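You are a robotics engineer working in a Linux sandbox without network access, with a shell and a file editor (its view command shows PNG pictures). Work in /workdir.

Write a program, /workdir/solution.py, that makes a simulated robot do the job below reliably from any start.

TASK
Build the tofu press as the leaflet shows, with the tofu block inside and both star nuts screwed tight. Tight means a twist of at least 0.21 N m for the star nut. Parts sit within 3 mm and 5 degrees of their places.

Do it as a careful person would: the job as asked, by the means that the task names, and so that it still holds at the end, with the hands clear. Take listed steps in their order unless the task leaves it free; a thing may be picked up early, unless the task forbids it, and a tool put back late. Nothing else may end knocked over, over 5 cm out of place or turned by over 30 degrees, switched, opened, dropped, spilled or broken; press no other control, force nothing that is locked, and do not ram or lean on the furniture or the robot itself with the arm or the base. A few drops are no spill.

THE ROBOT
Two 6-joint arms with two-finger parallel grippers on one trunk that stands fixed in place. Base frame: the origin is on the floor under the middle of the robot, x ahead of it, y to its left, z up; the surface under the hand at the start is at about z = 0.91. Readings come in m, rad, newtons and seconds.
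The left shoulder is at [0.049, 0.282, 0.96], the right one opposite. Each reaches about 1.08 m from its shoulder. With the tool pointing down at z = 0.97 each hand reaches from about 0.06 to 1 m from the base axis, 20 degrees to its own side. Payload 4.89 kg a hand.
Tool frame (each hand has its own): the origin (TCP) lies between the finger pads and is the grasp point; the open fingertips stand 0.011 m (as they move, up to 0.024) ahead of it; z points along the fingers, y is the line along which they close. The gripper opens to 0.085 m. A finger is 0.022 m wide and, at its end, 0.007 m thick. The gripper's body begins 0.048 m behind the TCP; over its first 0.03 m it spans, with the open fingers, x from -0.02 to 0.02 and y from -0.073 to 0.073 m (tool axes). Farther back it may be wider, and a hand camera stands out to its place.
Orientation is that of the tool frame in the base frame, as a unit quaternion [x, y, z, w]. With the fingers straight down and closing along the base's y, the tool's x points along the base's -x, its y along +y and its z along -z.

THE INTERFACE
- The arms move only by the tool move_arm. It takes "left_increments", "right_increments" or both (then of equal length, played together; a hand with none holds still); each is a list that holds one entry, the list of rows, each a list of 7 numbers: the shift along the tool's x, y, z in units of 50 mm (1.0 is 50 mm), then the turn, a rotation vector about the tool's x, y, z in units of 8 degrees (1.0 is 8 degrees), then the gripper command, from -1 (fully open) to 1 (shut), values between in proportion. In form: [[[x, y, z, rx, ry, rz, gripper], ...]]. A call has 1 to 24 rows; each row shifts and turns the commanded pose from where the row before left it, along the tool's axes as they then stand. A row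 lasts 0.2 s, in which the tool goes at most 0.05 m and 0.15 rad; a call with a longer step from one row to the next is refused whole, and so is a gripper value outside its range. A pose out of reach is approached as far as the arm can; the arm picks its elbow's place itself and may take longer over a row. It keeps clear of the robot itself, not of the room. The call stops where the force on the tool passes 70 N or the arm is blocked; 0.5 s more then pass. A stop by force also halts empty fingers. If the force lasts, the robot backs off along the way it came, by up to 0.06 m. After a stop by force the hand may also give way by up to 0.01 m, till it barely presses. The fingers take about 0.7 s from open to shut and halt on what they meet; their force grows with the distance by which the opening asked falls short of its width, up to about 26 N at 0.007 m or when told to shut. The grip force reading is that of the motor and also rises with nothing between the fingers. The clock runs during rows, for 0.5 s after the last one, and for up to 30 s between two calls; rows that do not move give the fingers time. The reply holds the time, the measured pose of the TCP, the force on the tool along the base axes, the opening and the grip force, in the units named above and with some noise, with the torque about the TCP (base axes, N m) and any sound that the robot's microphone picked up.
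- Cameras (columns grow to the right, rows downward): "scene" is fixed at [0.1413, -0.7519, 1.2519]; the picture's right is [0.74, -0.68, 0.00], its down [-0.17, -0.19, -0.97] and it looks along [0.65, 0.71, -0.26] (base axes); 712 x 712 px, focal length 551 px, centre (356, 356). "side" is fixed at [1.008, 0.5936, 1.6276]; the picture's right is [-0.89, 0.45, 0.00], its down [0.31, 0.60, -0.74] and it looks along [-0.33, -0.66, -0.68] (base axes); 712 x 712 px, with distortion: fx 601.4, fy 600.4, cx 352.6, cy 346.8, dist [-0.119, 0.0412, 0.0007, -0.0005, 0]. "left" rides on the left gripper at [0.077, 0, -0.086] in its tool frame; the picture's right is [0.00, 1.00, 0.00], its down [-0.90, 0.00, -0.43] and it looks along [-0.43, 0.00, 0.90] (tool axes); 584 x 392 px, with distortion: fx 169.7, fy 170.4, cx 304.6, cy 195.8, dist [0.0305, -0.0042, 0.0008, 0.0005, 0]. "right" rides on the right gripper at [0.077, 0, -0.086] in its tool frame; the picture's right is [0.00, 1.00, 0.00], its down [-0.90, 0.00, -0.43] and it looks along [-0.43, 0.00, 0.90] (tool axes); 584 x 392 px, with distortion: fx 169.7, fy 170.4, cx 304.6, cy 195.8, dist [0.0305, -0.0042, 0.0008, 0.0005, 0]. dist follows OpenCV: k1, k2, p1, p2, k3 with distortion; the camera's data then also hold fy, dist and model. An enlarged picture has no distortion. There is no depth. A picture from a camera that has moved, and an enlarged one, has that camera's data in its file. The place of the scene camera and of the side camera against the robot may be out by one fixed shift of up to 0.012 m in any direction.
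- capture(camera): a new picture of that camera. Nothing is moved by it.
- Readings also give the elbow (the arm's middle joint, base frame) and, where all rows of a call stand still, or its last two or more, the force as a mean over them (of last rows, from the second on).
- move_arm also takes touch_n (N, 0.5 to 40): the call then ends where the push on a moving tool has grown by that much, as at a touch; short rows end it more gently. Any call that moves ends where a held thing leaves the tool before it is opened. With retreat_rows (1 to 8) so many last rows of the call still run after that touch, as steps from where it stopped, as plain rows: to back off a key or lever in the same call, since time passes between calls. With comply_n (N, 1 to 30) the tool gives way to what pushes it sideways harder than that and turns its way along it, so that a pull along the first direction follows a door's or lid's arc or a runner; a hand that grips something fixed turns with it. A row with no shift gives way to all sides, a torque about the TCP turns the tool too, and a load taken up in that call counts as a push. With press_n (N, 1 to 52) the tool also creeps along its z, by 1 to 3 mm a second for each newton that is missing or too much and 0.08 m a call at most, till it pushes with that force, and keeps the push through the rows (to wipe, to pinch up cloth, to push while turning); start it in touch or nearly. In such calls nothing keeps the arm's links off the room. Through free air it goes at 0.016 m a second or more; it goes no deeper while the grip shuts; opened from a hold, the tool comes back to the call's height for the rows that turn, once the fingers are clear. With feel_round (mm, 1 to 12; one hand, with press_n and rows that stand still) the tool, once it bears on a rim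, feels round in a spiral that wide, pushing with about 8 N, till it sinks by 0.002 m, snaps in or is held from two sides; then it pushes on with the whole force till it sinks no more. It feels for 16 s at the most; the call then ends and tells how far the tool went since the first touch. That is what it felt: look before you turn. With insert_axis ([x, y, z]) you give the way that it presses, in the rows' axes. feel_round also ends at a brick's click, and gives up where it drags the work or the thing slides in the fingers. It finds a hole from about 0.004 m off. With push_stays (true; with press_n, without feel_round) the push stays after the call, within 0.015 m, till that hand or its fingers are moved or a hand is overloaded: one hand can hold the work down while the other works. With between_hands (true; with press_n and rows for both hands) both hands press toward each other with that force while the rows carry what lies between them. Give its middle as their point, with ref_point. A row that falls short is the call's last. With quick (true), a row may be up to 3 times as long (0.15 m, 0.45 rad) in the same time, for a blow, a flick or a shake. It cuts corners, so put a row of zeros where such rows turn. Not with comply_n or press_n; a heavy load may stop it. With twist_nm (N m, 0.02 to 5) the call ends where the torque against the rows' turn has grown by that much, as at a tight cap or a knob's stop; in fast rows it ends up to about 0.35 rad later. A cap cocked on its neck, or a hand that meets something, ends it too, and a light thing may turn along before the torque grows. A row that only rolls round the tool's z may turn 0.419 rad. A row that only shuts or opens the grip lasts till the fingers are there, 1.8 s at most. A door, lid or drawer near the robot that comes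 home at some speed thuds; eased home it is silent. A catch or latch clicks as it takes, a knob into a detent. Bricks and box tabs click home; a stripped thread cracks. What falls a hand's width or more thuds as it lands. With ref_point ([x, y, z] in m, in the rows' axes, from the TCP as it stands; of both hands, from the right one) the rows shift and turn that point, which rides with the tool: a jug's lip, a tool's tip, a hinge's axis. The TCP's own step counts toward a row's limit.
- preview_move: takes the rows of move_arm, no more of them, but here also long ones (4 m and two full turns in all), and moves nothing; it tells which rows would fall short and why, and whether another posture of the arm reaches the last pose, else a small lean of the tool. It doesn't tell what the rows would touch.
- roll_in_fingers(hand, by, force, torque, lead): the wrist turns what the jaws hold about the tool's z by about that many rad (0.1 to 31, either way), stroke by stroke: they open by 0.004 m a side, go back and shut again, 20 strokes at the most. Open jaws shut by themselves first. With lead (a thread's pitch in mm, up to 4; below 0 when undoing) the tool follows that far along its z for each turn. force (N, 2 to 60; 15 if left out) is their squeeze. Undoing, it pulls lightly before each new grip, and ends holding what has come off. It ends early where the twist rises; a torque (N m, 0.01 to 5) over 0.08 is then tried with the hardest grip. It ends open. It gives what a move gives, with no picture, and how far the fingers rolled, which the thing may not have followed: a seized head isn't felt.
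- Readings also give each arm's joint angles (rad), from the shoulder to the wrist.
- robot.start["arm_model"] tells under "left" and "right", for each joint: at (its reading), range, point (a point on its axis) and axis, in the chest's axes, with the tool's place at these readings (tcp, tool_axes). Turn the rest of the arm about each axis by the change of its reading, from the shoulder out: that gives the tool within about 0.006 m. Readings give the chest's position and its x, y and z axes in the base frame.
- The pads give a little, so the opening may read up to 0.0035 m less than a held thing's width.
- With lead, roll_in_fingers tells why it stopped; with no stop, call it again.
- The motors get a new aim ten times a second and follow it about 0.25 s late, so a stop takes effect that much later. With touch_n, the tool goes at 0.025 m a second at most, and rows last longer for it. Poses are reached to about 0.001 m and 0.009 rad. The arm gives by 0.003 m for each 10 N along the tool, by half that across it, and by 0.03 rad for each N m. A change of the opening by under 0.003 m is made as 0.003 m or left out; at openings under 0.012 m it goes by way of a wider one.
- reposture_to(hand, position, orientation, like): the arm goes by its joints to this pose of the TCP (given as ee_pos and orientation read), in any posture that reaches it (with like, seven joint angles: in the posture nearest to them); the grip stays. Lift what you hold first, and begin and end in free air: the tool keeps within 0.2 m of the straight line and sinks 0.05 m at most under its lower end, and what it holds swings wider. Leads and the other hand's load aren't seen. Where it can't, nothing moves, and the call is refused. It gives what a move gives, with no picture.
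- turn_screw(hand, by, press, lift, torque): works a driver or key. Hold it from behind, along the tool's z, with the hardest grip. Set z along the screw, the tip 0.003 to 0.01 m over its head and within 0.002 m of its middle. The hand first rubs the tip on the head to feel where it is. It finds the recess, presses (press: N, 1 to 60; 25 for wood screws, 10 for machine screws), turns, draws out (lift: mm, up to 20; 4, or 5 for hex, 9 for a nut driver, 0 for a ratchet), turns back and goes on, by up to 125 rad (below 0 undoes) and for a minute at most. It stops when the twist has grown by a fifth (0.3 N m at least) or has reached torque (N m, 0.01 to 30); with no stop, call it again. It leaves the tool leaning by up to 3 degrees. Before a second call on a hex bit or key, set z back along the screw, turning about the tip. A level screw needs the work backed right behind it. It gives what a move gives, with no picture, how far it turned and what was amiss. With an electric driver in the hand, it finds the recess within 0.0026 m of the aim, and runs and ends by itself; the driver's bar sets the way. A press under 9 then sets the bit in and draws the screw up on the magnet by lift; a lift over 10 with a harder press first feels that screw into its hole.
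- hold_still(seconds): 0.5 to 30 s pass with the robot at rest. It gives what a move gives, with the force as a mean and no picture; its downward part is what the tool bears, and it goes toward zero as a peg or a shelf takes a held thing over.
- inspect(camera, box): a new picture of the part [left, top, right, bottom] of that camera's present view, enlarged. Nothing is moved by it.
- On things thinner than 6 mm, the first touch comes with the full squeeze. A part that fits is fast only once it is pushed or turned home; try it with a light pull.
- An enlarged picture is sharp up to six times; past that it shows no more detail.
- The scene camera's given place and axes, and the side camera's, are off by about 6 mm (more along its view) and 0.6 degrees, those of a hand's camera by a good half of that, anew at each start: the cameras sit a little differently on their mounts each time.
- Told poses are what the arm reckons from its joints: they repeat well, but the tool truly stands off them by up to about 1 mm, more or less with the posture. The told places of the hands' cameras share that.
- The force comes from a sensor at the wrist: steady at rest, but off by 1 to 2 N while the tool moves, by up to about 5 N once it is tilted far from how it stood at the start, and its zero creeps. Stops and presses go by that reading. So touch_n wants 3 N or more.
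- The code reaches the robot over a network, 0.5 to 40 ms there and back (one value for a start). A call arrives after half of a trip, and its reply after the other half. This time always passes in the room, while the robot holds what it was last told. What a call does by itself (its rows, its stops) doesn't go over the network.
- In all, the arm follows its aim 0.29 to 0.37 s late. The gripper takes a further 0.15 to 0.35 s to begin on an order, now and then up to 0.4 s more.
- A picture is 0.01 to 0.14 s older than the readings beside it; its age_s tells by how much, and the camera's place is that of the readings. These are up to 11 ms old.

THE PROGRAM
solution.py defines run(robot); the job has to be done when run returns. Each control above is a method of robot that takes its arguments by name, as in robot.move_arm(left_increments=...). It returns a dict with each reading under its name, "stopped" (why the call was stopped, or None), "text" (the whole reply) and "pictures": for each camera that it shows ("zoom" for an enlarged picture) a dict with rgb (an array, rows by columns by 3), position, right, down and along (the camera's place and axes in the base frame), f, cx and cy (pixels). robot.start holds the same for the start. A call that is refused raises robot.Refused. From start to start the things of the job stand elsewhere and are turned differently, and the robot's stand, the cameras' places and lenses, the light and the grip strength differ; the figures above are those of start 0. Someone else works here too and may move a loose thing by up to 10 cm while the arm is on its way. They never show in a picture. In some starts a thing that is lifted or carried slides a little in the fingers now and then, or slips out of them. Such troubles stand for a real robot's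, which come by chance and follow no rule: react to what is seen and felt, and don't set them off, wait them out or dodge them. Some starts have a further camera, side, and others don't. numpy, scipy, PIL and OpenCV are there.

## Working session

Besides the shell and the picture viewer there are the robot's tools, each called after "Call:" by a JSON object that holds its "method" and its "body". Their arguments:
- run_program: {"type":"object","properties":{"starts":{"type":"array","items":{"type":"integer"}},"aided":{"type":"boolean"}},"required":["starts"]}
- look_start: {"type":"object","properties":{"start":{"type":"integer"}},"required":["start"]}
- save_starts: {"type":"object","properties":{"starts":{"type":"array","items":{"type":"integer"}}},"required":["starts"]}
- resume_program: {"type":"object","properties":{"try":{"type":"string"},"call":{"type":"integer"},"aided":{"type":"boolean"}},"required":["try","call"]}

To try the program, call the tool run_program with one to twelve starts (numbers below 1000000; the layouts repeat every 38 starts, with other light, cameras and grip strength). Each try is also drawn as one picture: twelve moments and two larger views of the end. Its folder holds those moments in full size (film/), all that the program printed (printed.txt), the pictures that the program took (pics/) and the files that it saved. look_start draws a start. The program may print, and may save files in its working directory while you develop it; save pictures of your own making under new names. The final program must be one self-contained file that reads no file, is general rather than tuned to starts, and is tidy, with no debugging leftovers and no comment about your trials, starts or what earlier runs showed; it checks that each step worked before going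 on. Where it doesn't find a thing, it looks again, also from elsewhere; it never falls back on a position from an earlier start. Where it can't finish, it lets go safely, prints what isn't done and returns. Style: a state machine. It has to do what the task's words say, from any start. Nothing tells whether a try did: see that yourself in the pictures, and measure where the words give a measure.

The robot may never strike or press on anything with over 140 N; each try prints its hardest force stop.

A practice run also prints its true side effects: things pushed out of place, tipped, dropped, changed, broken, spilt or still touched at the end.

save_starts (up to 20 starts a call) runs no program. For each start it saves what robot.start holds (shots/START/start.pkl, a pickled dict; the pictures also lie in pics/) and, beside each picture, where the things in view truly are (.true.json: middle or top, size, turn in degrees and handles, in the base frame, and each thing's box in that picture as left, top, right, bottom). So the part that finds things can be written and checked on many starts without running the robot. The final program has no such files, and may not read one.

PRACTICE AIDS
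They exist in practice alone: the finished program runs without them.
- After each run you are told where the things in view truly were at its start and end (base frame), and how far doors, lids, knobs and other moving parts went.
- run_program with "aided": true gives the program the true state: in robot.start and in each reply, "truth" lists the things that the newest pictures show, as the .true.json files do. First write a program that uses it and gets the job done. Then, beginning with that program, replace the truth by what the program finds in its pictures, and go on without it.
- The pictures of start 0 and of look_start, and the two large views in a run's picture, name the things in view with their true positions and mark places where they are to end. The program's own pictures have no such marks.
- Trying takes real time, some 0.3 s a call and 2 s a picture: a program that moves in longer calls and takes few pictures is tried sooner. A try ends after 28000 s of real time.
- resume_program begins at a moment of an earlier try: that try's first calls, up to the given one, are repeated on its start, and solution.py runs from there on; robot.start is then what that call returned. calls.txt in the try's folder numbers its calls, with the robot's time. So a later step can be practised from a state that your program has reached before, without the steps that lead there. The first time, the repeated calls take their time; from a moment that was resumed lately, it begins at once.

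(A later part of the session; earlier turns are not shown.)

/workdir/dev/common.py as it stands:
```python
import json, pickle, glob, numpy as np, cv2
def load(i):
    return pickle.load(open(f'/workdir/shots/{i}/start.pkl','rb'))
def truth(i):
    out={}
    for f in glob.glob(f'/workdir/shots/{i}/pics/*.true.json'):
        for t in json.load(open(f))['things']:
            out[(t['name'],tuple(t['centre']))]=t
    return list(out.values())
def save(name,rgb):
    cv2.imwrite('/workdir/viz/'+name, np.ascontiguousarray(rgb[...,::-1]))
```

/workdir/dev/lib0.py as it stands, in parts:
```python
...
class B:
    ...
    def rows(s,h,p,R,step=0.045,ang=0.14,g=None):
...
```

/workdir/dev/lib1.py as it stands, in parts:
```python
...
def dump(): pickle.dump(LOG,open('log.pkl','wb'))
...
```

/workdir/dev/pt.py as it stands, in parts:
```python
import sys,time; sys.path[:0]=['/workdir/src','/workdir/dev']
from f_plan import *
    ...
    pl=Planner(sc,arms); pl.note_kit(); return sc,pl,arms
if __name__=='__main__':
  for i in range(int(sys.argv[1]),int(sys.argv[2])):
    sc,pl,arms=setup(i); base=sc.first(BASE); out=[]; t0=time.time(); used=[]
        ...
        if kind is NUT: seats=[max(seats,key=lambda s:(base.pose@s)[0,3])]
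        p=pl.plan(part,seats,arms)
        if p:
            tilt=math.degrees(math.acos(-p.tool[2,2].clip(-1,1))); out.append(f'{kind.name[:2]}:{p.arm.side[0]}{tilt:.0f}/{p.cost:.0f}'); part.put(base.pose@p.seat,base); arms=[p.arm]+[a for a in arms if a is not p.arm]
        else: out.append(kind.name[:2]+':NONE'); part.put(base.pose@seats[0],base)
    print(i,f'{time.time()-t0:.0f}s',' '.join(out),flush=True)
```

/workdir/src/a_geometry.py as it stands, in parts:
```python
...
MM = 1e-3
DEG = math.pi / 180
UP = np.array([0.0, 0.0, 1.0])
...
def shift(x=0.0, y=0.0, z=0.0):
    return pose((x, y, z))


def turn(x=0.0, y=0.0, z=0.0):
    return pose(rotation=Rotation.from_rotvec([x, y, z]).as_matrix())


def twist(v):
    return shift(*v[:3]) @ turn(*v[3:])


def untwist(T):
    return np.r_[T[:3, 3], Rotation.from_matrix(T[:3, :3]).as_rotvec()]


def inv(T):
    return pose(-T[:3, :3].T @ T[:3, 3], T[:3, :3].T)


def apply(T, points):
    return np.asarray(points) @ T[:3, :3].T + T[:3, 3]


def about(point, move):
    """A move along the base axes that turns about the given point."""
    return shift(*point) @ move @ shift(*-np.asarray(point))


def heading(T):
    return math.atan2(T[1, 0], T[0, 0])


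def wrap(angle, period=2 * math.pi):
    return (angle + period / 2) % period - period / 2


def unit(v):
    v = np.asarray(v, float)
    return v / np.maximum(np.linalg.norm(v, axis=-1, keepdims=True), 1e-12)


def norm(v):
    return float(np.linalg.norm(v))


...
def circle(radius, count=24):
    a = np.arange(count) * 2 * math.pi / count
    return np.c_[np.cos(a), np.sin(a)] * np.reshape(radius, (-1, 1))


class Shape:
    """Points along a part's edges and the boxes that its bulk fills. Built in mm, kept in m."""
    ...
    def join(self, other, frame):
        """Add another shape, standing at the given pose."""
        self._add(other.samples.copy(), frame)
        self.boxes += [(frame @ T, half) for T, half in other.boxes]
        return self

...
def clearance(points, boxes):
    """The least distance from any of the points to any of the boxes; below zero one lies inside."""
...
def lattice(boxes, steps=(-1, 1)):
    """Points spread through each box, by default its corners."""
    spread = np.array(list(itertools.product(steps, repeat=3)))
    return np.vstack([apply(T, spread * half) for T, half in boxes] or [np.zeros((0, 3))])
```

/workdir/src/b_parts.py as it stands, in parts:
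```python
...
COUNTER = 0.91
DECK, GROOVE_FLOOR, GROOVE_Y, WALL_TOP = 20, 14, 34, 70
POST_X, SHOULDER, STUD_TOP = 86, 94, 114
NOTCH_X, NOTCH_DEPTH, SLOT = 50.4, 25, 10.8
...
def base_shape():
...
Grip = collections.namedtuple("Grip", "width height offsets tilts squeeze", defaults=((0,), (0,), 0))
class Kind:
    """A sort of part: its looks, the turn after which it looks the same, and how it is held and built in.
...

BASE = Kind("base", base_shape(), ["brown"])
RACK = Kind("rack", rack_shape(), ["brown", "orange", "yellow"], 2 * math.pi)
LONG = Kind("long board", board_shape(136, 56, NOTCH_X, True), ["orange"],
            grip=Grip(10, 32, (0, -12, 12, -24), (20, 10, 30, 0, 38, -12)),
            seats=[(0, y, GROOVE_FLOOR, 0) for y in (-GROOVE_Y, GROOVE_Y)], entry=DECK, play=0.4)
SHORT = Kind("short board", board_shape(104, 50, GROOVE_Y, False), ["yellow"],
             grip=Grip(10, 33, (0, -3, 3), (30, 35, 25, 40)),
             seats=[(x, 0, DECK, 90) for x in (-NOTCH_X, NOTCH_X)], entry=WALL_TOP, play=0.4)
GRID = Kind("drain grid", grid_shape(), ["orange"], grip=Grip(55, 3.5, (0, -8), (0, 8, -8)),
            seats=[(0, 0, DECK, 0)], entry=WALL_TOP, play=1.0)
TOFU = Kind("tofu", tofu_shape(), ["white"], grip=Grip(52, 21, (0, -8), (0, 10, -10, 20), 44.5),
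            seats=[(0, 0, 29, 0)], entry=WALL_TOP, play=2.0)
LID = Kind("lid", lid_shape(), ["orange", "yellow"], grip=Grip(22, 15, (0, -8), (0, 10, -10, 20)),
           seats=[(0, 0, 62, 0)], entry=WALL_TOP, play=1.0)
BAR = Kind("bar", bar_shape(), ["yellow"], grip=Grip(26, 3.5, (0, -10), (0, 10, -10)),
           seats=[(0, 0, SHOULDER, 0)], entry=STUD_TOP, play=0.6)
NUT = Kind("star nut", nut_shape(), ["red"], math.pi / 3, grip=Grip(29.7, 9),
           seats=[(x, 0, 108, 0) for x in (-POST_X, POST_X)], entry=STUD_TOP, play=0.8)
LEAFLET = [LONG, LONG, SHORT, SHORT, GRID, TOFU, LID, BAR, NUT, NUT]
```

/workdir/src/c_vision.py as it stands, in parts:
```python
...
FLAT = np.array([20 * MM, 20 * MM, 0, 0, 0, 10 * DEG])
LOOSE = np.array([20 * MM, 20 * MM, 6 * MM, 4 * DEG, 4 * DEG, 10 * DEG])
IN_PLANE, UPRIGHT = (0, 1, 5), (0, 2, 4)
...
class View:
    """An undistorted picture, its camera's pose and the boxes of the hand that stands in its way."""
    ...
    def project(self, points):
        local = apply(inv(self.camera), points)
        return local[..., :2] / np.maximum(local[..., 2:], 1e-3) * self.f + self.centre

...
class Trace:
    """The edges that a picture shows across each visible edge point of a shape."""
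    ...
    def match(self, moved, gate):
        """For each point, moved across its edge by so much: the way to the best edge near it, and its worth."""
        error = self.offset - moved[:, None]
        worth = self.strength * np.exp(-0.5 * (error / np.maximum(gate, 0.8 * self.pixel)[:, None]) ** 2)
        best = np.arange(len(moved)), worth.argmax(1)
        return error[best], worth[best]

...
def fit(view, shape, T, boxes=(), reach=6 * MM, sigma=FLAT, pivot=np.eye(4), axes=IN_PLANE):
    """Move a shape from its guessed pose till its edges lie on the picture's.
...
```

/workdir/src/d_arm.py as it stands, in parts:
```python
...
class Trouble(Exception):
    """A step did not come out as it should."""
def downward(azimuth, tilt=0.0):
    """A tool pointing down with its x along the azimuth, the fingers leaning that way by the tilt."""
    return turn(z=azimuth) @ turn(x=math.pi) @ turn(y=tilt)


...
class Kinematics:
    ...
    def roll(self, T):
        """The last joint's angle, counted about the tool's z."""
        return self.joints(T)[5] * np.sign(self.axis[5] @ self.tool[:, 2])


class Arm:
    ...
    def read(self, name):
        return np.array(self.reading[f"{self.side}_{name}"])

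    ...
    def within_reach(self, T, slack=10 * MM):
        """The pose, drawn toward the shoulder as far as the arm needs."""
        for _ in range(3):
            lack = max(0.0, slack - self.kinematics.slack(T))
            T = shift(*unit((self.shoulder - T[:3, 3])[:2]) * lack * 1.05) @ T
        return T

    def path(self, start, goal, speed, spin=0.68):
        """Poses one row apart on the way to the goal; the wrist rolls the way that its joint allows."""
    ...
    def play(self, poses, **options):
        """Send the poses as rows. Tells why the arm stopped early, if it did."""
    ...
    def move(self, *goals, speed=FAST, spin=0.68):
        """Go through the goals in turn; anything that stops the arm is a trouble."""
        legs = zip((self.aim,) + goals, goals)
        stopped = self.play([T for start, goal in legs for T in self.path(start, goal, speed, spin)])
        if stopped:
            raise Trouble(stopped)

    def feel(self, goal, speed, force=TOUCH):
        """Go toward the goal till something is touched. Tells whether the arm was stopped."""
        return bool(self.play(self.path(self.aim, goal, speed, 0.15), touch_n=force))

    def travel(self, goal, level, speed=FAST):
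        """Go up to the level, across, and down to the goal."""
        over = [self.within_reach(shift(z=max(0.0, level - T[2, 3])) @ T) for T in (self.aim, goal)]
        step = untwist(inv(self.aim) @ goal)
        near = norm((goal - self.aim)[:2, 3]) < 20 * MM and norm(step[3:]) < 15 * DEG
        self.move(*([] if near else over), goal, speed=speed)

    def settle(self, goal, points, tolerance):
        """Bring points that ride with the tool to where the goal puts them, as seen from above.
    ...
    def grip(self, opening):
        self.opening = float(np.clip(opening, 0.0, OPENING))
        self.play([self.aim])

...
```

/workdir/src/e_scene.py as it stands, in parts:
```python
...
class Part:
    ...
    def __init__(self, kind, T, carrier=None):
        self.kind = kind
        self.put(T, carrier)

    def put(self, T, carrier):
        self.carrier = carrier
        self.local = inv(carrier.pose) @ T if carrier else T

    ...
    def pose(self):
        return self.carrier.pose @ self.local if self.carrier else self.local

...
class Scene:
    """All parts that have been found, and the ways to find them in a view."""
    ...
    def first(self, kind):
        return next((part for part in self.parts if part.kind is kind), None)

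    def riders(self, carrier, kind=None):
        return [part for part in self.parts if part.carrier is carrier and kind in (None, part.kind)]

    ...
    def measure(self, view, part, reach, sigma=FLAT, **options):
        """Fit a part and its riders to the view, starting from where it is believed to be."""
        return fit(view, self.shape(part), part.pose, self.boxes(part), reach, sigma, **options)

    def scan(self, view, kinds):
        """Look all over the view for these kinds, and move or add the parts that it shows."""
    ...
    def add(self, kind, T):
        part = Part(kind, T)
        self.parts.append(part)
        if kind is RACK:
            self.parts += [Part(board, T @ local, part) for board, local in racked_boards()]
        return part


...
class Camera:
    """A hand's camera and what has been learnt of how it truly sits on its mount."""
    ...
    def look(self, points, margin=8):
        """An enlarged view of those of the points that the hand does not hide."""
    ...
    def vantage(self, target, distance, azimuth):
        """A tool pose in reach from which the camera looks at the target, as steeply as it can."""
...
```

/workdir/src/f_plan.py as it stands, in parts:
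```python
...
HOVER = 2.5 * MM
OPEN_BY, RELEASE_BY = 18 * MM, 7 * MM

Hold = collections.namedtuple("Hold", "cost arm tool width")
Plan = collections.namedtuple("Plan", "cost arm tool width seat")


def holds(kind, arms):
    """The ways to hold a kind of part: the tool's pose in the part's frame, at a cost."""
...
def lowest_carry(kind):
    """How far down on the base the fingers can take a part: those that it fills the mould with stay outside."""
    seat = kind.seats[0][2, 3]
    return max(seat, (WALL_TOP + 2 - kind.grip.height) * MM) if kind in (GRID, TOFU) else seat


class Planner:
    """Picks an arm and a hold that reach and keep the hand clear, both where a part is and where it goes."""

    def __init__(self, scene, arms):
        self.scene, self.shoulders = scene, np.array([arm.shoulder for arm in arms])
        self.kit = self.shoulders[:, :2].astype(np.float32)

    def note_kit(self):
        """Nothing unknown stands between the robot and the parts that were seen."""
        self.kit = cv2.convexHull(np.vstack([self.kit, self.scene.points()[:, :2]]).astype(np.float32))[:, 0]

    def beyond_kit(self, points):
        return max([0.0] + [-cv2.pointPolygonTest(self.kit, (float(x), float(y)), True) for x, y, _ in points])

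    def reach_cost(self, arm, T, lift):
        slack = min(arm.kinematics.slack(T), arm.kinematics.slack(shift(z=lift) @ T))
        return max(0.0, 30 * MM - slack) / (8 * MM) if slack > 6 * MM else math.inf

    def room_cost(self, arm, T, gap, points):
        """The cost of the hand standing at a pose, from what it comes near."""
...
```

```bash
cd /workdir && python3 - <<'E'
s=open('src/b_parts.py').read()
s=s.replace("grip=Grip(10, 33, (0, -3, 3), (30, 35, 25, 40))","grip=Grip(10, 36, (-2.5, 0), (30, 25, 35))")
s=s.replace('BASE = Kind("base", base_shape(), ["brown"])','BASE = Kind("base", base_shape(), ["brown"], grip=Grip(18, 72, (-POST_X,), (0, 15, 30)))')
open('src/b_parts.py','w').write(s)
s=open('src/f_plan.py').read()
s=s.replace("OPEN_BY, RELEASE_BY = 18 * MM, 7 * MM","OPEN_BY, RELEASE_BY = 18 * MM, 6 * MM")
s=s.replace('''Plan = collections.namedtuple("Plan", "cost arm tool width seat")
''','''Plan = collections.namedtuple("Plan", "cost arm tool width seat")
Pull = collections.namedtuple("Pull", "cost thing handle hold step angle")
''')
s+='''
    def pull(self, part, seats, arms):
        """The least slide of the rack or the base that gives a plan for the part, or None."""
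        things = [self.scene.first(BASE)] + ([part.carrier] if part.carrier else [])
        pulls = []
        for thing in things:
            toward = self.shoulders.mean(0) - thing.pose[:3, 3]
            angles = (0, -12, 12, -24, 24) if thing.kind is RACK else (0,)
            for swing, length, angle in itertools.product(range(-60, 61, 20), (15, 25, 35, 44), angles):
                step = turn(z=swing * DEG)[:3, :3] @ unit(toward * [1, 1, 0]) * length * MM
                pulls.append(Pull((length + abs(angle)) / 6, thing, None, None, step, angle * DEG))
        best = Pull(math.inf, *[None] * 5)
        for pull in sorted(pulls, key=lambda pull: pull.cost):
            if pull.cost >= best.cost:
                break
            if not self.can_slide(pull):
                continue
            plan = self.plan(part, seats, arms, pull.thing, slid(pull))
            if plan and pull.cost + plan.cost < best.cost:
                handle, hold = self.handle(pull, arms)
                if handle:
                    best = pull._replace(cost=pull.cost + plan.cost, handle=handle, hold=hold)
        return best if best.thing else None

    def can_slide(self, pull):
        """Whether a slide stays near the thing's first place, off the other parts and within the kit."""
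        thing = pull.thing
        total = slid(pull) @ thing.pose
        if norm((total - thing.home)[:2, 3]) > 45 * MM or abs(heading(inv(thing.home) @ total)) > 25 * DEG:
            return False
        outline = [(thing.pose, thing.kind.size / 2)]
        points = self.scene.points(thing) * [1, 1, 0] + COUNTER * UP
        least = min(clearance(points, outline), 3 * MM)
        return (all(clearance(apply(inv(slid(pull, share)), points), outline) >= least for share in (0.3, 0.6, 1))
                and self.beyond_kit(apply(slid(pull), lattice(outline))) < 8 * MM)

    def handle(self, pull, arms):
        """The part by which a thing is best slid, and the hold on it."""
        thing = pull.thing
        handles = self.scene.riders(thing, BAR) or [thing] if thing.kind is BASE else self.scene.riders(thing)
        best = (math.inf, None, None)
        for handle in handles:
            points = np.vstack([part.points for part in self.scene.parts if part is not handle])
            for hold in holds(handle.kind, arms):
                T = handle.pose @ hold.tool
                cost = (hold.cost + norm((T - thing.pose)[:2, 3]) / (20 * MM)
                        + self.reach_cost(hold.arm, T, 40 * MM) + self.reach_cost(hold.arm, slid(pull) @ T, 40 * MM))
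                if cost < best[0] and abs(hold.arm.kinematics.roll(T)) + abs(pull.angle) < 2.85:
                    cost += self.room_cost(hold.arm, T, hold.width + OPEN_BY, points)
                    best = (cost, handle, hold) if cost < best[0] else best
        return best[1:]
'''
s=s.replace('''class Planner:''','''def slid(pull, share=1.0):
    """The move that a thing has made after this share of a pull."""
    return about(pull.thing.pose[:3, 3], shift(*pull.step * share) @ turn(z=pull.angle * share))


class Planner:''')
open('src/f_plan.py','w').write(s)
s=open('src/e_scene.py').read()
s=s.replace("        self.kind = kind\n        self.put(T, carrier)","        self.kind, self.home = kind, T\n        self.put(T, carrier)")
open('src/e_scene.py','w').write(s)
s=open('dev/pt.py').read()
s=s.replace("        p=pl.plan(part,seats,arms)\n","""        p=pl.plan(part,seats,arms)
        if not p or p.cost>12:
            t1=time.time(); u=pl.pull(part,seats,arms)
            if u and (not p or u.cost<p.cost):
                out.append(f'[PULL {u.thing.kind.name} {np.round(u.step[:2]*1e3)} {u.angle/DEG:.0f} by {u.hold.arm.side[0]} {time.time()-t1:.0f}s]'); u.thing.put(slid(u)@u.thing.pose,None); p=pl.plan(part,seats,arms)
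""").replace("for i in range(int(sys.argv[1]),int(sys.argv[2])):","for i in map(int,sys.argv[1:]):")
open('dev/pt.py','w').write(s)
E
python3 dev/pt.py 0 3 4 8 13 14 > /tmp/a & python3 dev/pt.py 15 18 20 24 30 37 > /tmp/b; wait; cat /tmp/a /tmp/b
```

```text
0 26s [PULL rack [-13.   8.] 0 by l 14s] lo:l30/4 lo:l20/0 sh:l30/4 sh:l30/4 dr:r0/5 to:r0/2 li:r0/0 ba:r0/0 [PULL base [-20. -15.] 0 by r 9s] st:r0/3 st:r0/0
3 17s [PULL rack [-15.   3.] -12 by l 9s] lo:l30/3 lo:l20/2 sh:l30/4 sh:l30/4 dr:r0/8 to:r0/2 li:r0/0 ba:r0/0 [PULL base [-21. -14.] 0 by r 6s] st:r0/2 st:r0/0
4 8s lo:l30/3 lo:l20/0 sh:l30/4 sh:l30/4 dr:l0/2 to:l0/2 li:l0/2 ba:l0/0 [PULL base [-24.   7.] 0 by l 5s] st:l0/3 st:l0/0
8 13s [PULL rack [-15.   1.] -12 by l 6s] lo:l30/3 lo:l20/2 sh:l30/4 sh:l30/4 dr:l0/4 to:l0/2 li:l0/0 ba:l10/1 [PULL base [-24.   7.] 0 by l 5s] st:l0/2 st:l0/0
13 11s lo:l20/1 lo:l20/0 sh:l30/4 sh:l30/4 dr:r8/16 to:r0/2 li:r0/3 ba:r10/2 st:l0/8 st:l0/0
14 13s [PULL rack [-34.  -8.] -24 by l 6s] lo:l30/3 lo:l20/5 sh:l30/4 [PULL base [-7. 13.] 0 by l 1s] sh:l30/4 dr:l0/4 to:l0/2 li:l0/0 ba:l0/2 [PULL base [-14.   6.] 0 by l 3s] st:l0/2 st:l0/0
15 15s lo:r30/7 [PULL rack [-13.  -7.] 12 by l 5s] lo:r30/3 sh:r30/4 sh:r30/4 dr:r0/4 to:r0/2 li:r0/0 ba:r0/0 [PULL base [-30. -19.] 0 by r 6s] st:r0/2 st:r0/0
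18 8s [PULL rack [-34. -10.] -24 by l 5s] lo:l30/2 lo:l20/0 sh:l30/4 sh:l30/4 dr:l0/5 to:l0/2 li:l0/0 ba:l10/5 st:l0/0 st:l0/0
20 20s [PULL rack [-13.  -7.] -12 by l 13s] lo:l30/2 lo:l20/2 sh:l30/4 sh:l30/4 dr:l0/6 to:l0/3 li:l0/1 ba:l10/2 [PULL base [-14.   6.] 0 by r 4s] st:l0/3 st:l0/0
24 11s [PULL rack [-15.   2.] -12 by l 8s] lo:l30/2 lo:l20/0 sh:l30/4 sh:l30/4 dr:l0/4 to:l0/2 li:l0/1 ba:l0/0 st:l0/0 st:l0/0
30 15s [PULL rack [-15.  -2.] -12 by l 13s] lo:r30/5 lo:r30/2 sh:r30/4 sh:r30/4 dr:r0/2 to:r0/2 li:r0/0 ba:r0/0 st:r0/0 st:r0/0
37 15s [PULL rack [-34.  -7.] -24 by l 7s] lo:l30/3 lo:l20/4 sh:l30/4 sh:l30/4 dr:r0/5 to:r0/2 li:r0/0 ba:r0/0 [PULL base [-12.  -8.] 0 by r 6s] st:r0/2 st:r0/0
```

```bash
cd /workdir && cat > src/g_job.py <<'E'
from f_plan import *  # build:drop


# ---------------------------------------------------------------------------
# The job, as a state machine
# ---------------------------------------------------------------------------

State = enum.Enum("State", "SURVEY PLAN FIND PULL FETCH CARRY INSERT SCREW TIGHTEN CHECK RECOVER GIVE_UP FINISH DONE")

LOOKOUTS = [(0.48, -0.17), (0.8, 0.1), (0.6, 0.0), (0.9, 0.25), (0.4, 0.1), (0.7, -0.25), (0.65, 0.3), (0.35, -0.3)]
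TRIES = 7
TIGHT = 0.42

NEAR = np.array([3 * MM, 3 * MM, 1 * MM, 0.1 * DEG, 0.1 * DEG, 2 * DEG])
GRIPPED = np.array([8 * MM, 1.5 * MM, 8 * MM, 0.3 * DEG, 6 * DEG, 0.5 * DEG])
SEARCH = [(0, 0), (0, 0), (0, 1), (0, -1), (1, 0), (-1, 0), (1, 1), (-1, -1), (1, -1), (-1, 1)]


def foot(kind):
    """The two ends of a part's underside."""
    return np.array([[-0.5, 0, 0], [0.5, 0, 0]]) * kind.size


class Job:
    def __init__(self, robot):
        self.arms = [Arm(robot, "right"), Arm(robot, "left")]
        self.cameras = {arm: Camera(arm) for arm in self.arms}
        self.scene = Scene()
        self.planner = Planner(self.scene, self.arms)
        self.parked = set()
        self.step = self.tries = 0
        self.part = self.plan = self.pull = None
        self.built = []

    arm = property(lambda self: self.arms[0])
    camera = property(lambda self: self.cameras[self.arm])
    base = property(lambda self: self.scene.first(BASE))
    kind = property(lambda self: LEAFLET[self.step])

    def run(self):
        state = State.SURVEY
        while state is not State.DONE:
            try:
                state = getattr(self, "on_" + state.name.lower())()
            except (Trouble, self.arm.robot.Refused) as trouble:
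                print(f"{state.name.lower()}: {trouble}")
                self.tries += 1
                state = (State.DONE if state in (State.GIVE_UP, State.FINISH) else
                         State.RECOVER if self.tries < TRIES else State.GIVE_UP)

    # -- Arms and cameras ---------------------------------------------------

    def park(self, arm):
        if arm not in self.parked:
            spot = arm.shoulder + [0.31, math.copysign(0.34, arm.shoulder[1]), 0.29]
            arm.travel(shift(*spot) @ downward(math.pi), TRANSIT)
            self.parked.add(arm)

    def use(self, arm):
        """Work with this arm from now on; the other one stands aside."""
        self.arms.sort(key=lambda other: other is not arm)
        self.park(self.arms[1])
        self.parked.discard(arm)

    def overlook(self, spot, kinds):
        """Look down on a spot from high up and scan for these kinds. Tells the parts seen."""
        target = np.array([spot[0], spot[1], COUNTER])
        options = [(arm, self.cameras[arm].vantage(target, 0.42, math.pi)) for arm in self.arms]
        options = [(arm, T) for arm, T in options if T is not None]
        if not options:
            return []
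        arm, T = min(options, key=lambda option: option[1][2, 2] + 0.05 * self.arms.index(option[0]))
        self.use(arm)
        arm.opening = OPENING
        arm.travel(T, TRANSIT)
        return self.scene.scan(self.camera.look(target + np.c_[circle(0.27), np.zeros(24)]), kinds)

    def calibrate(self):
        """Look at the base with the wrist turned three ways, to learn how the camera sits."""
        base, views = self.base, []
        target = apply(base.pose, [0, 0, DECK * MM])
        outward = math.atan2(*(target - self.arm.shoulder)[1::-1])
        for turned, aside in ((180, 0), (70, 0.05), (290, -0.05)):
            T = self.camera.vantage(target + base.pose[:3, 0] * aside, 0.27, outward + turned * DEG)
            if T is not None:
                self.arm.opening = OPENING
                self.arm.travel(T, TRANSIT)
                views.append(self.camera.look(base.points, 15))
        base.put(self.camera.calibrate(views, self.scene.shape(base), base.pose, self.scene.boxes(base)), None)

    def locate(self, view, part, reach):
        """Refresh a resting part's pose from a view. Tells how far it moved, or None if it isn't there."""
        result = self.scene.measure(view, part, reach)
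        if result.support < 0.42 or result.seen < 0.15:
            return None
        moved = np.linalg.norm(apply(result.pose, foot(part.kind)) - apply(part.pose, foot(part.kind)), axis=1).max()
        part.put(result.pose, part.carrier)
        return moved

    def approach(self, part, hold):
        """Bring the open fingers over a part and look. Tells whether it is still about where it was."""
        arm = self.arm
        arm.opening = hold.width + OPEN_BY
        lift = part.kind.size[2] - part.kind.grip.height * MM + 30 * MM
        for _ in range(3):
            arm.travel(arm.within_reach(shift(z=lift) @ part.pose @ hold.tool, 6 * MM), TRANSIT)
            things = [part.carrier, part] if part.carrier else [part]
            view = self.camera.look(np.vstack([thing.points for thing in things]), 20)
            moved = [self.locate(view, thing, reach) for thing, reach in zip(things, (12 * MM, 3 * MM))]
            if None in moved:
                return False
            if sum(moved) < 6 * MM:
                return True
        return False

    def seize(self, part, hold):
        """Go down round a part and shut the fingers on it."""
        arm, goal = self.arm, part.pose @ hold.tool
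        arm.move(shift(z=part.kind.size[2] - part.kind.grip.height * MM + 8 * MM) @ goal, speed=CARRY)
        if arm.feel(goal, SLOW):
            raise Trouble(f"the fingers met something on the way to the {part.kind.name}")
        arm.grip(part.kind.grip.squeeze * MM)
        if not part.kind.grip.squeeze and abs(arm.gap - hold.width) > 3.5 * MM:
            raise Trouble(f"the fingers missed the {part.kind.name}")

    def let_go(self, width, lift):
        self.arm.grip(width + RELEASE_BY)
        self.arm.move(self.arm.within_reach(shift(z=lift) @ self.arm.aim, 3 * MM), speed=SLOW * 2)

    # -- Placing ------------------------------------------------------------

    def free_seats(self):
        return [seat for seat in self.kind.seats
                if not any(part.kind is self.kind and norm((part.local - seat)[:2, 3]) < 20 * MM for part in self.built)]

    def observe(self, reach):
        """Look at the held part and the press in one picture. Tells the pose at which the part would sit."""
        part, base, scene = self.part, self.base, self.scene
        near = np.linalg.norm(base.points - part.pose[:3, 3], axis=1) < (1 if reach > 3 * MM else 0.12)
        view = self.camera.look(np.vstack([base.points[near], part.points]))
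        tool = view.camera @ inv(self.camera.mount)
        pivot = shift(*inv(part.local)[:3, 3])
        held = [fit(view, part.kind.shape, tool @ part.local, (), r, GRIPPED, pivot, UPRIGHT) for r in (MM, 9 * MM)]
        held = held[held[1].support > held[0].support + 0.05]
        if held.support < 0.25:
            raise Trouble(f"the {part.kind.name} is not in the fingers")
        part.local = inv(tool) @ held.pose
        press = scene.measure(view, base, reach, NEAR)
        if press.support < 0.3:
            raise Trouble("the press is not where it was")
        base.put(shift(*press.pose[:2, 3], COUNTER) @ turn(z=heading(press.pose)), None)
        seat = self.plan.seat
        if part.kind is SHORT:
            seat = self.crossing(view, press.pose)
        return press.pose @ seat

    def crossing(self, view, base):
        """The seat of a short board, from where the long boards' notches truly are."""
        notches = []
        for board in self.scene.riders(self.base, LONG):
            result = fit(view, LONG.shape, base @ board.local, self.scene.boxes(board), MM, FLAT / 20)
            ends = apply(inv(base) @ result.pose, [[-NOTCH_X * MM, 0, 0], [NOTCH_X * MM, 0, 0]])
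            notches.append(min(ends, key=lambda end: norm(end - self.plan.seat[:3, 3])))
        line, middle = notches[1] - notches[0], np.mean(notches, 0)
        yaw = heading(self.plan.seat)
        return shift(*middle[:2], DECK * MM) @ turn(z=yaw + wrap(math.atan2(line[1], line[0]) - yaw, math.pi))

    def tool_for(self, seat, height):
        """The tool's pose that holds the part over its seat, its underside at this height on the base."""
        return shift(z=height - self.plan.seat[2, 3]) @ seat @ inv(self.part.local)

    def height(self):
        return self.part.pose[2, 3] - COUNTER

    def line_up(self, offset=(0, 0)):
        """Hover just over the entry, as exactly as the pictures and the arm allow."""
        arm, kind, part = self.arm, self.kind, self.part
        seat = self.base.pose @ self.plan.seat
        arm.move(self.tool_for(seat, kind.entry + 4 * HOVER), speed=CARRY)
        if arm.feel(self.tool_for(seat, kind.entry + HOVER), SLOW):
            arm.move(shift(z=4 * HOVER) @ arm.aim, speed=SLOW)
        for _ in range(3):
            seat = self.observe(3 * MM) @ shift(*np.multiply(offset, kind.play))
            goal = self.tool_for(seat, kind.entry + HOVER)
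            error = untwist(inv(arm.pose) @ goal)
            rough = norm(error[:3]) > 2 * MM or norm(error[3:]) > 0.8 * DEG
            if rough:
                arm.move(goal, speed=SLOW)
            arm.settle(goal, apply(part.local, foot(kind)), 0.45 * kind.play)
            if not rough:
                break

    # -- States -------------------------------------------------------------

    def on_survey(self):
        for spot in LOOKOUTS + [None]:
            kinds = [kind for kind in (BASE, RACK, GRID, TOFU, LID, BAR, NUT)
                     if sum(part.kind is kind for part in self.scene.parts) < max(1, len(kind.seats))]
            if not kinds:
                self.planner.note_kit()
                return State.PLAN
            if spot is None:
                raise Trouble("not found: " + ", ".join(kind.name for kind in kinds))
            self.overlook(spot, kinds)

    def on_plan(self):
        if self.step == len(LEAFLET):
            return State.FINISH
        parts = [part for part in self.scene.parts if part.kind is self.kind and part not in self.built]
        self.part = max(parts, key=lambda part: (part.carrier is self.base, norm(part.pose[:2, 3])))
        seats = self.free_seats()
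        if self.kind is NUT:
            seats = [max(seats, key=lambda seat: norm((self.base.pose @ seat)[:2, 3]))]
        self.plan = self.planner.plan(self.part, seats, self.arms)
        if not self.plan or self.plan.cost > 12:
            self.pull = self.planner.pull(self.part, seats, self.arms)
            if self.pull and (not self.plan or self.pull.cost < self.plan.cost):
                return State.PULL
        if not self.plan:
            raise Trouble(f"no way to take the {self.kind.name}")
        return State.FETCH

    def on_find(self):
        thing = self.part.carrier or self.part
        for spot in [thing.pose[:2, 3]] + sorted(LOOKOUTS, key=lambda spot: norm(spot - thing.pose[:2, 3])):
            if thing in self.overlook(spot, [thing.kind]):
                return State.PLAN
        raise Trouble(f"the {thing.kind.name} was not found")

    def on_pull(self):
        pull, hold = self.pull, self.pull.hold
        self.use(hold.arm)
        if not self.camera.calibrated:
            self.calibrate()
        if not self.approach(pull.handle, hold):
            self.part = pull.handle
            raise Trouble(f"the {pull.thing.kind.name} is not where it was")
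        self.seize(pull.handle, hold)
        start = self.arm.aim
        self.arm.play([slid(pull, share) @ start for share in np.linspace(0, 1, 17)[1:]], touch_n=14)
        pull.thing.put(self.arm.pose @ inv(start) @ pull.thing.pose, None)
        pull.thing.put(shift(*pull.thing.pose[:2, 3], COUNTER) @ turn(z=heading(pull.thing.pose)), None)
        self.let_go(hold.width, 50 * MM)
        self.locate(self.camera.look(pull.thing.points, 15), pull.thing, 8 * MM)
        return State.PLAN

    def on_fetch(self):
        part, plan = self.part, self.plan
        self.use(plan.arm)
        if not self.camera.calibrated:
            self.calibrate()
        if not self.approach(part, plan):
            raise Trouble(f"the {part.kind.name} is not where it was")
        self.seize(part, plan)
        lift = part.kind.size[2] + 6 * MM if part.carrier else 20 * MM
        part.put(part.pose, self.arm)
        part.local[:3, 3] -= part.local[:3, 1] * (part.local[:3, 3] @ part.local[:3, 1])
        self.arm.move(shift(z=12 * MM) @ self.arm.aim, speed=SLOW)
        self.arm.move(self.arm.within_reach(shift(z=lift - 12 * MM) @ self.arm.aim, 3 * MM), speed=CARRY)
        return State.CARRY

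    def on_carry(self):
        arm = self.arm
        goal = arm.within_reach(self.tool_for(self.base.pose @ self.plan.seat, HEADROOM - COUNTER))
        arm.travel(goal, goal[2, 3], CARRY)
        self.observe(10 * MM)
        return State.SCREW if self.kind is NUT else State.INSERT

    def on_insert(self):
        arm, kind, part = self.arm, self.kind, self.part
        lowest = lowest_carry(kind)
        for offset in SEARCH:
            self.line_up(offset)
            stopped = arm.feel(shift(z=lowest + 0.3 * MM - self.height()) @ arm.aim, CREEP)
            if self.height() < lowest + 2 * MM:
                if kind.play < 0.8 * MM:
                    self.observe(MM)
                if apply(part.pose, foot(kind))[:, 2].max() < COUNTER + lowest + 2.5 * MM:
                    break
            arm.move(shift(z=kind.entry + 2 * HOVER - self.height()) @ arm.aim, speed=SLOW)
        else:
            raise Trouble(f"the {kind.name} does not go in")
        part.put(self.base.pose @ self.plan.seat, self.base)
        self.let_go(self.plan.width, 30 * MM)
        return State.CHECK

    def on_screw(self):
        arm = self.arm
        self.line_up()
        arm.play([arm.aim] * 8, press_n=6)
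        if abs(self.height() - STUD_TOP * MM) > 2 * MM:
            raise Trouble("the nut does not sit on its stud")
        self.part.put(self.base.pose @ self.plan.seat, self.base)
        for _ in range(4):
            if arm.call("roll_in_fingers", by=31, lead=1.25, torque=0.22):
                return State.TIGHTEN
        raise Trouble("the nut turns without coming down")

    def on_tighten(self):
        """Bear down on the nut, so that the press can't turn on the counter, and twist."""
        arm = self.arm
        arm.grip(0)
        rest = arm.read("wrist_torque")[2]
        arm.move(shift(z=-6 * MM) @ arm.aim, speed=CREEP)
        for _ in range(30):
            arm.play([arm.aim @ turn(z=3 * DEG)])
            if arm.read("wrist_torque")[2] - rest > TIGHT:
                self.let_go(arm.gap + 8 * MM, 40 * MM)
                return State.CHECK
        raise Trouble("the nut does not get tight")

    def on_check(self):
        part, base, arm = self.part, self.base, self.arm
        arm.move(arm.within_reach(shift(z=max(0.0, TRANSIT - arm.aim[2, 3])) @ arm.aim))
        T = self.camera.vantage((part.pose[:3, 3] + base.pose[:3, 3]) / 2, 0.27, heading(arm.aim))
        arm.opening = OPENING
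        arm.move(arm.aim if T is None else T)
        view = self.camera.look(np.vstack([base.points, part.points]))
        if self.locate(view, base, 4 * MM) is None:
            raise Trouble("the press is not where it was")
        boxes = self.scene.boxes(part)
        if part.kind is NUT:
            part.put(max((fit(view, NUT.shape, part.pose @ turn(z=a * DEG), boxes, 3 * MM) for a in (-20, 0, 20)),
                         key=lambda result: result.support).pose, base)
        fits = [fit(view, part.kind.shape, part.pose, boxes, r, LOOSE, axes=UPRIGHT) for r in (MM, 8 * MM)]
        result = fits[fits[1].support > fits[0].support + 0.05]
        corners = lattice(part.kind.shape.boxes)
        off = np.abs(apply(result.pose, corners) - apply(part.pose, corners)).max(0)
        part.put(result.pose, base)
        if result.support < 0.35 or off[2] > 2.5 * MM or off.max() > 4 * MM:
            raise Trouble(f"the {part.kind.name} does not sit in its place")
        part.local = shift(*part.local[:2, 3], self.plan.seat[2, 3]) @ turn(z=heading(part.local))
        self.built.append(part)
        self.step, self.tries = self.step + 1, 0
        return State.PLAN

    def on_recover(self):
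        if self.part is None:
            return State.SURVEY
        if self.part.carrier is self.arm:
            return State.GIVE_UP
        self.let_go(self.arm.gap, 40 * MM)
        return State.FIND

    def on_give_up(self):
        print("Not done: " + ", ".join(kind.name for kind in LEAFLET[self.step:]))
        return State.DONE

    def on_finish(self):
        self.park(self.arm)
        print("The press is built.")
        return State.DONE


def run(robot):
    Job(robot).run()
E
cat > dev/hooks.py <<'E'
"""Development harness: logs states, moves and fits, and keeps every view with its fits."""
import sys,time,pickle,traceback; sys.path[:0]=['/workdir/src','/workdir/dev']
import g_job, e_scene, c_vision, d_arm, f_plan
from g_job import *
np.set_printoptions(suppress=True,linewidth=220,precision=2)
U=np.r_[[MM]*3,[DEG]*3]
VIEWS=[]; T0=time.time(); JOB=[None]; CALLS=[0]
def P(*a): print(f'[{CALLS[0]}]',*a,flush=True)
class Proxy:
    def __init__(s,robot): s._r=robot; s.start=robot.start; s.Refused=robot.Refused; s.last=robot.start
    def __getattr__(s,name):
        f=getattr(s._r,name)
        def call(**k):
            CALLS[0]+=1; r=f(**k); s.last=r
            extra={a:b for a,b in r.items() if not a.startswith(('left_','right_','chest','text','pictures','truth','stopped','time_s'))}
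            if r.get('stopped') or extra: P('   !',name,r.get('stopped'),extra,*[f"{h[0]}F {r[h+'_contact_force']} gap {r[h+'_finger_gap']}" for h in('left','right') if h+'_increments' in k or k.get('hand')==h])
            return r
        return call
def name_of(shape):
    for k in(BASE,RACK,LONG,SHORT,GRID,TOFU,LID,BAR,NUT):
        n=len(k.shape.samples)
        if shape is k.shape or len(shape.samples)>=n and np.allclose(shape.samples[:n],k.shape.samples): return k.name
    return '?'
_fit=c_vision.fit
def fit_(view,shape,T,boxes=(),reach=6*MM,sigma=FLAT,pivot=np.eye(4),axes=IN_PLANE):
    r=_fit(view,shape,T,boxes,reach,sigma,pivot,axes)
    caller=sys._getframe(1).f_code.co_name
    if caller=='measure': caller=sys._getframe(2).f_code.co_name
    if hasattr(view,'log'): view.log['fits'].append(dict(name=name_of(shape),caller=caller,samples=shape.samples.astype(np.float32),own=shape.boxes,T=T,boxes=list(boxes),reach=reach,sigma=sigma,pivot=pivot,axes=axes,result=r,camera=view.camera))
    if caller!='scan' or r.support>.45:
        P(f"     v{getattr(view,'log',{}).get('n')} {caller} {name_of(shape)} r{reach/MM:.0f} sup {r.support:.2f} seen {r.seen:.2f} d",untwist(inv(T)@r.pose)/U, np.round(r.pose[:3,3],3).tolist() if caller=='scan' else '')
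    return r
for m in(g_job,e_scene): m.fit=fit_
_View=c_vision.View
class View_(_View):
    def __init__(s,picture,camera,blinds=()):
        super().__init__(picture,camera,blinds)
        pic={k:v for k,v in picture.items() if k!='rgb'}; pic['png']=cv2.imencode('.png',np.asarray(picture['rgb']))[1]
        s.log=dict(n=len(VIEWS),call=CALLS[0],pic=pic,camera=camera,blinds=list(blinds),fits=[]); VIEWS.append(s.log)
e_scene.View=View_
def wrap_(cls,name,before=None,after=None):
    f=getattr(cls,name)
    def g(s,*a,**k):
        n=CALLS[0]
        if before: before(s,*a,**k)
        r=f(s,*a,**k)
        if after: after(s,r,CALLS[0]-n,*a,**k)
        return r
    setattr(cls,name,g)
def truth_rel(job):
    tr=job.arm.robot.last.get('truth') or []
    return '; '.join(f"{t['name'][:9]} {t['centre']} {t['yaw']:.0f} t{t['tilt']}" for t in tr if job.part and t['name'][:4] in(job.part.kind.name[:4],'pres'))
for st in State:
    if st is not State.DONE:
        wrap_(Job,'on_'+st.name.lower(),lambda s,st=st:P(f'== {st.name} step {s.step} {s.arm.side} sim {s.arm.robot.last["time_s"]} real {time.time()-T0:.0f} cpu {time.process_time():.0f}'))
def planned(s,r,n):
    if s.plan and s.step<10: P('   plan',s.kind.name,s.plan.arm.side,'cost %.1f'%s.plan.cost,'tool',untwist(s.plan.tool)[:3]/MM,'tilt %.0f'%math.degrees(math.acos(-s.plan.tool[2,2].clip(-1,1))),'seat',s.plan.seat[:3,3]/MM)
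    if r is State.PULL: P('   pull',s.pull.thing.kind.name,s.pull.step/MM,s.pull.angle/DEG)
wrap_(Job,'on_plan',None,planned)
wrap_(Arm,'settle',None,lambda s,r,n,goal,points,tol:P('     settle',n,'calls, miss',((apply(goal,points)-apply(s.pose,points))/MM).round(2).tolist()))
wrap_(Arm,'feel',None,lambda s,r,n,goal,*a,**k:P('     feel',r,'short',(s.pose-goal)[:3,3]/MM,'F',s.read('contact_force'),'M',s.read('wrist_torque')))
wrap_(Arm,'grip',None,lambda s,r,n,o:P('     grip',round(o/MM,1),'gap',s.gap,s.read('gripper_force')))
wrap_(Camera,'calibrate',None,lambda s,r,n,*a:P('   mount',s.arm.side,untwist(inv(s.nominal)@s.mount)/U,'base',r[:2,3].round(4).tolist(),heading(r)/DEG))
wrap_(Job,'observe',None,lambda s,r,n,*a:P('     part in seat',untwist(inv(r)@s.part.pose)/U,'in hand',untwist(s.plan.tool@s.part.local)/U))
def run(robot,job=Job):
    try: JOB[0]=job(Proxy(robot)); JOB[0].run()
    except Exception: traceback.print_exc(file=sys.stdout)
    finally:
        P('end real %.0f cpu %.0f'%(time.time()-T0,time.process_time()))
        for v in VIEWS:
            for f in v['fits']: f['result']=tuple(f['result'])
        pickle.dump(VIEWS,open('views.pkl','wb'))
E
cat > dev/show.py <<'E'
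"""show.py RUN n n n ... : draws the last fit of each thing on those views."""
import sys,glob,pickle; sys.path[:0]=['/workdir/src','/workdir/dev']
from c_vision import *
from common import save
np.set_printoptions(suppress=True,linewidth=220,precision=2)
U=np.r_[[MM]*3,[DEG]*3]
def views(run): return pickle.load(open(glob.glob(f'/workdir/runs/{run}*/views.pkl')[0],'rb'))
def mk(v):
    pic=dict(v['pic'],rgb=cv2.imdecode(v['pic']['png'],1)); return View(pic,v['fits'][-1]['camera'] if v['fits'] else v['camera'],v['blinds']),pic['rgb']
def shape_of(f):
    s=Shape(); s.samples=f['samples'].astype(float); s.boxes=f['own']; return s
def draw(view,rgb,items,k=1.5):
    im=cv2.resize(rgb,None,fx=k,fy=k,interpolation=cv2.INTER_CUBIC)
    for shape,T,boxes in items:
        tr=Trace(view,shape,T,boxes,1*MM)
        if not len(tr.weight): continue
        w=tr.match(np.zeros(len(tr.weight)),.35*MM)[1]
        for q,s in zip((view.project(tr.points)+.5)*k-.5,w): cv2.circle(im,(int(q[0]*16),int(q[1]*16)),12,(0,255,0) if s>.4 else (255,0,255),-1,cv2.LINE_AA,4)
    return im
def sheet(ims,cols):
    H=max(i.shape[0] for i in ims); rows=[]
    for k in range(0,len(ims),cols): rows.append(np.hstack([np.pad(i,((0,H-i.shape[0]),(0,4),(0,0))) for i in ims[k:k+cols]]))
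    W=max(r.shape[1] for r in rows); return np.vstack([np.pad(r,((0,4),(0,W-r.shape[1]),(0,0))) for r in rows])
if __name__=='__main__':
    V=views(sys.argv[1]); ims=[]; ns=sys.argv[2:]; k=1 if len(ns)>4 else 1.5
    for n in ns:
        v=V[int(n)]; view,rgb=mk(v); best={}
        for f in v['fits']:
            key=(f['name'],tuple(np.round(f['result'][0][:2,3]/.025)))
            if f['caller']=='scan' and f['result'][1]<.47: continue
            if key not in best or f['result'][1]>best[key]['result'][1]: best[key]=f
        im=draw(view,rgb,[(shape_of(f),f['result'][0],f['boxes']) for f in best.values()],k)
        cv2.putText(im,n,(4,16),0,.6,(255,255,0),2); ims.append(im)
    save('m.png',sheet(ims,3 if len(ns)>4 else 2))
E
cat > solution.py <<'E'
import sys; sys.path.insert(0,'/workdir/dev')
from hooks import run
E
python3 -c "import solution"
```

```text
(no output)
```

Call:
{"method": "run_program", "body": {"starts": [33], "aided": true}}

```text
start 33: the program ran to its end; ended at 30 s after 12 calls; force stops 0; side effects: none; picture: runs/020_start33/film.png
truly, at the start (base frame, m): press base middle [0.608, -0.014, 0.967], turned 46.0 degrees; long mould board middle [0.755, 0.133, 0.943], turned -133.0 degrees; short mould board middle [0.691, 0.194, 0.94], turned -133.0 degrees; long mould board middle [0.787, 0.103, 0.943], turned -133.0 degrees; short mould board middle [0.723, 0.164, 0.94], turned -133.0 degrees; drain grid middle [0.391, -0.247, 0.914], turned -151.0 degrees; tofu block middle [0.395, -0.04, 0.931], turned -131.0 degrees; pressing lid middle [0.462, -0.141, 0.926], turned -37.0 degrees; press bar middle [0.515, 0.108, 0.917], turned -135.0 degrees; star nut middle [0.357, -0.146, 0.921], turned 142.0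 degrees; star nut middle [0.291, -0.166, 0.921], turned 150.0 degrees; trivet middle [0.566, -0.325, 0.919], turned -135.0 degrees; measuring jug middle [0.728, -0.162, 0.982], turned -105.0 degrees; tofu dish middle [0.395, -0.04, 0.915], turned -131.0 degrees; press leaflet middle [0.803, -0.423, 1.043], turned -135.0 degrees
truly, at the end (base frame, m): press base middle [0.608, -0.014, 0.967], turned 46.0 degrees; long mould board middle [0.755, 0.133, 0.943], turned -133.0 degrees; short mould board middle [0.691, 0.194, 0.94], turned -133.0 degrees; long mould board middle [0.787, 0.103, 0.943], turned -133.0 degrees; short mould board middle [0.723, 0.164, 0.94], turned -133.0 degrees; drain grid middle [0.391, -0.247, 0.914], turned -151.0 degrees; tofu block middle [0.395, -0.04, 0.931], turned -131.0 degrees; pressing lid middle [0.462, -0.141, 0.926], turned -37.0 degrees; press bar middle [0.515, 0.108, 0.917], turned -135.0 degrees; star nut middle [0.357, -0.146, 0.921], turned 142.0 degrees; star nut middle [0.291, -0.166, 0.921], turned 150.0 degrees; tofu dish middle [0.395, -0.04, 0.915], turned -131.0 degrees; board rack middle [0.739, 0.149, 0.916], turned -133.0 degrees; kitchen scale tare button middle [0.777, 0.008, 0.929], slid to -0.0 (shut 0.0, open 0.002); measuring jug middle [0.728, -0.162, 0.982], turned -105.0 degrees
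truly, parts that move: kitchen scale tare button slides from 0 (shut) to 2 (open) mm: -0 at the start, -0 to -0 on the way, -0 at the end; dial turns from 0 (shut) to 355 (open) degrees: 0 at the start, 0 to 0 on the way, 0 at the end
 d [-1.31  0.38 -0.   -0.   -0.    0.25] [0.461, -0.143, 0.91]
[3]      v0 scan bar r6 sup 0.72 seen 1.00 d [ 0.76  1.02 -0.    0.    0.   -0.09] [0.513, 0.105, 0.91]
[3]      v0 scan bar r6 sup 0.47 seen 0.92 d [-6.36  1.27 -0.    0.    0.    2.02] [0.713, -0.532, 0.91]
[3]      v0 scan star nut r6 sup 0.63 seen 1.00 d [-0.18 -0.15 -0.    0.   -0.    2.04] [0.356, -0.148, 0.91]
[3]      v0 scan star nut r6 sup 0.48 seen 1.00 d [-2.93 -0.57  0.    0.    0.   -2.41] [0.723, -0.422, 0.91]
[4]    ! move_arm None {"right joints allow a turn about the tool's z of": [2.618, -3.316]} rF [-1.1, -1.5, 0.3] gap 0.0851
[5]    ! inspect None {'1.86 times; it has an f, cx and cy of its own': ''}
[6]    ! move_arm None {"right joints allow a turn about the tool's z of": [2.618, -3.316]} rF [0.5, -0.1, 0.2] gap 0.0851
[7]    ! inspect None {'1.77 times; it has an f, cx and cy of its own': ''}
[8]    ! move_arm None {"right joints allow a turn about the tool's z of": [4.189, -1.92]} rF [1.0, -0.2, 0.2] gap 0.0851
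[9]    ! move_arm None {"left joints allow a turn about the tool's z of": [2.967, -2.967]} lF [1.3, 0.5, -0.2] gap 0.0851
[10]    ! inspect None {'1.90 times; it has an f, cx and cy of its own': ''}
[11]    ! move_arm None {"left joints allow a turn about the tool's z of": [3.316, -2.618]} lF [0.2, 0.4, -0.5] gap 0.0851
[12]    ! inspect None {'1.73 times; it has an f, cx and cy of its own': ''}
[12]      v4 scan star nut r6 sup 0.75 seen 1.00 d [-0.13  0.1   0.   -0.    0.    1.5 ] [0.354, -0.146, 0.91]
[12]      v4 scan star nut r6 sup 0.76 seen 1.00 d [-0.05 -0.71  0.   -0.    0.    0.42] [0.288, -0.167, 0.91]
Traceback (most recent call last):
  File "/workdir/dev/hooks.py", line 66, in run
    try: JOB[0]=job(Proxy(robot)); JOB[0].run()
                                   ~~~~~~~~~~^^
  File "/workdir/src/g_job.py", line 44, in run
    state = getattr(self, "on_" + state.name.lower())()
  File "/workdir/dev/hooks.py", line 46, in g
    r=f(s,*a,**k)
  File "/workdir/dev/hooks.py", line 45, in g
    if before: before(s,*a,**k)
               ~~~~~~^^^^^^^^^^
  File "/workdir/dev/hooks.py", line 55, in <lambda>
    wrap_(Job,'on_'+st.name.lower(),lambda s,st=st:P(f'== {st.name} step {s.step} {s.arm.side} sim {s.arm.robot.last["time_s"]} real {time.time()-T0:.0f} cpu {time.process_time():.0f}'))
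                                                                                                    ~~~~~~~~~~~~~~~~^^^^^^^^^^
KeyError: 'time_s'
[12] end real 42 cpu 6
```

```bash
cd /workdir && python3 - <<'E'
s=open('dev/hooks.py').read()
s=s.replace("def P(*a): print(f'[{CALLS[0]}]',*a,flush=True)","""LOG=[None]; SIM=[0]
def P(*a):
    if LOG[0] is None: LOG[0]=open('log.txt','w')
    print(f'[{CALLS[0]}]',*a,file=LOG[0],flush=True)
def print_(*a): P('PRINT',*a); print(*a)
g_job.print=print_""")
s=s.replace("CALLS[0]+=1; r=f(**k); s.last=r","CALLS[0]+=1; r=f(**k); s.last=r; SIM[0]=r.get('time_s',SIM[0])")
s=s.replace("'stopped','time_s'))}","'stopped','time_s')) and 'joints allow' not in a and 'times;' not in a}")
s=s.replace('''sim {s.arm.robot.last["time_s"]}''','sim {SIM[0]}')
open('dev/hooks.py','w').write(s)
s=open('src/g_job.py').read()
s=s.replace("LOOKOUTS = [(0.48, -0.17),","LOOKOUTS = [(0.43, -0.17),")
open('src/g_job.py','w').write(s)
E
```

```text
(no output)
```

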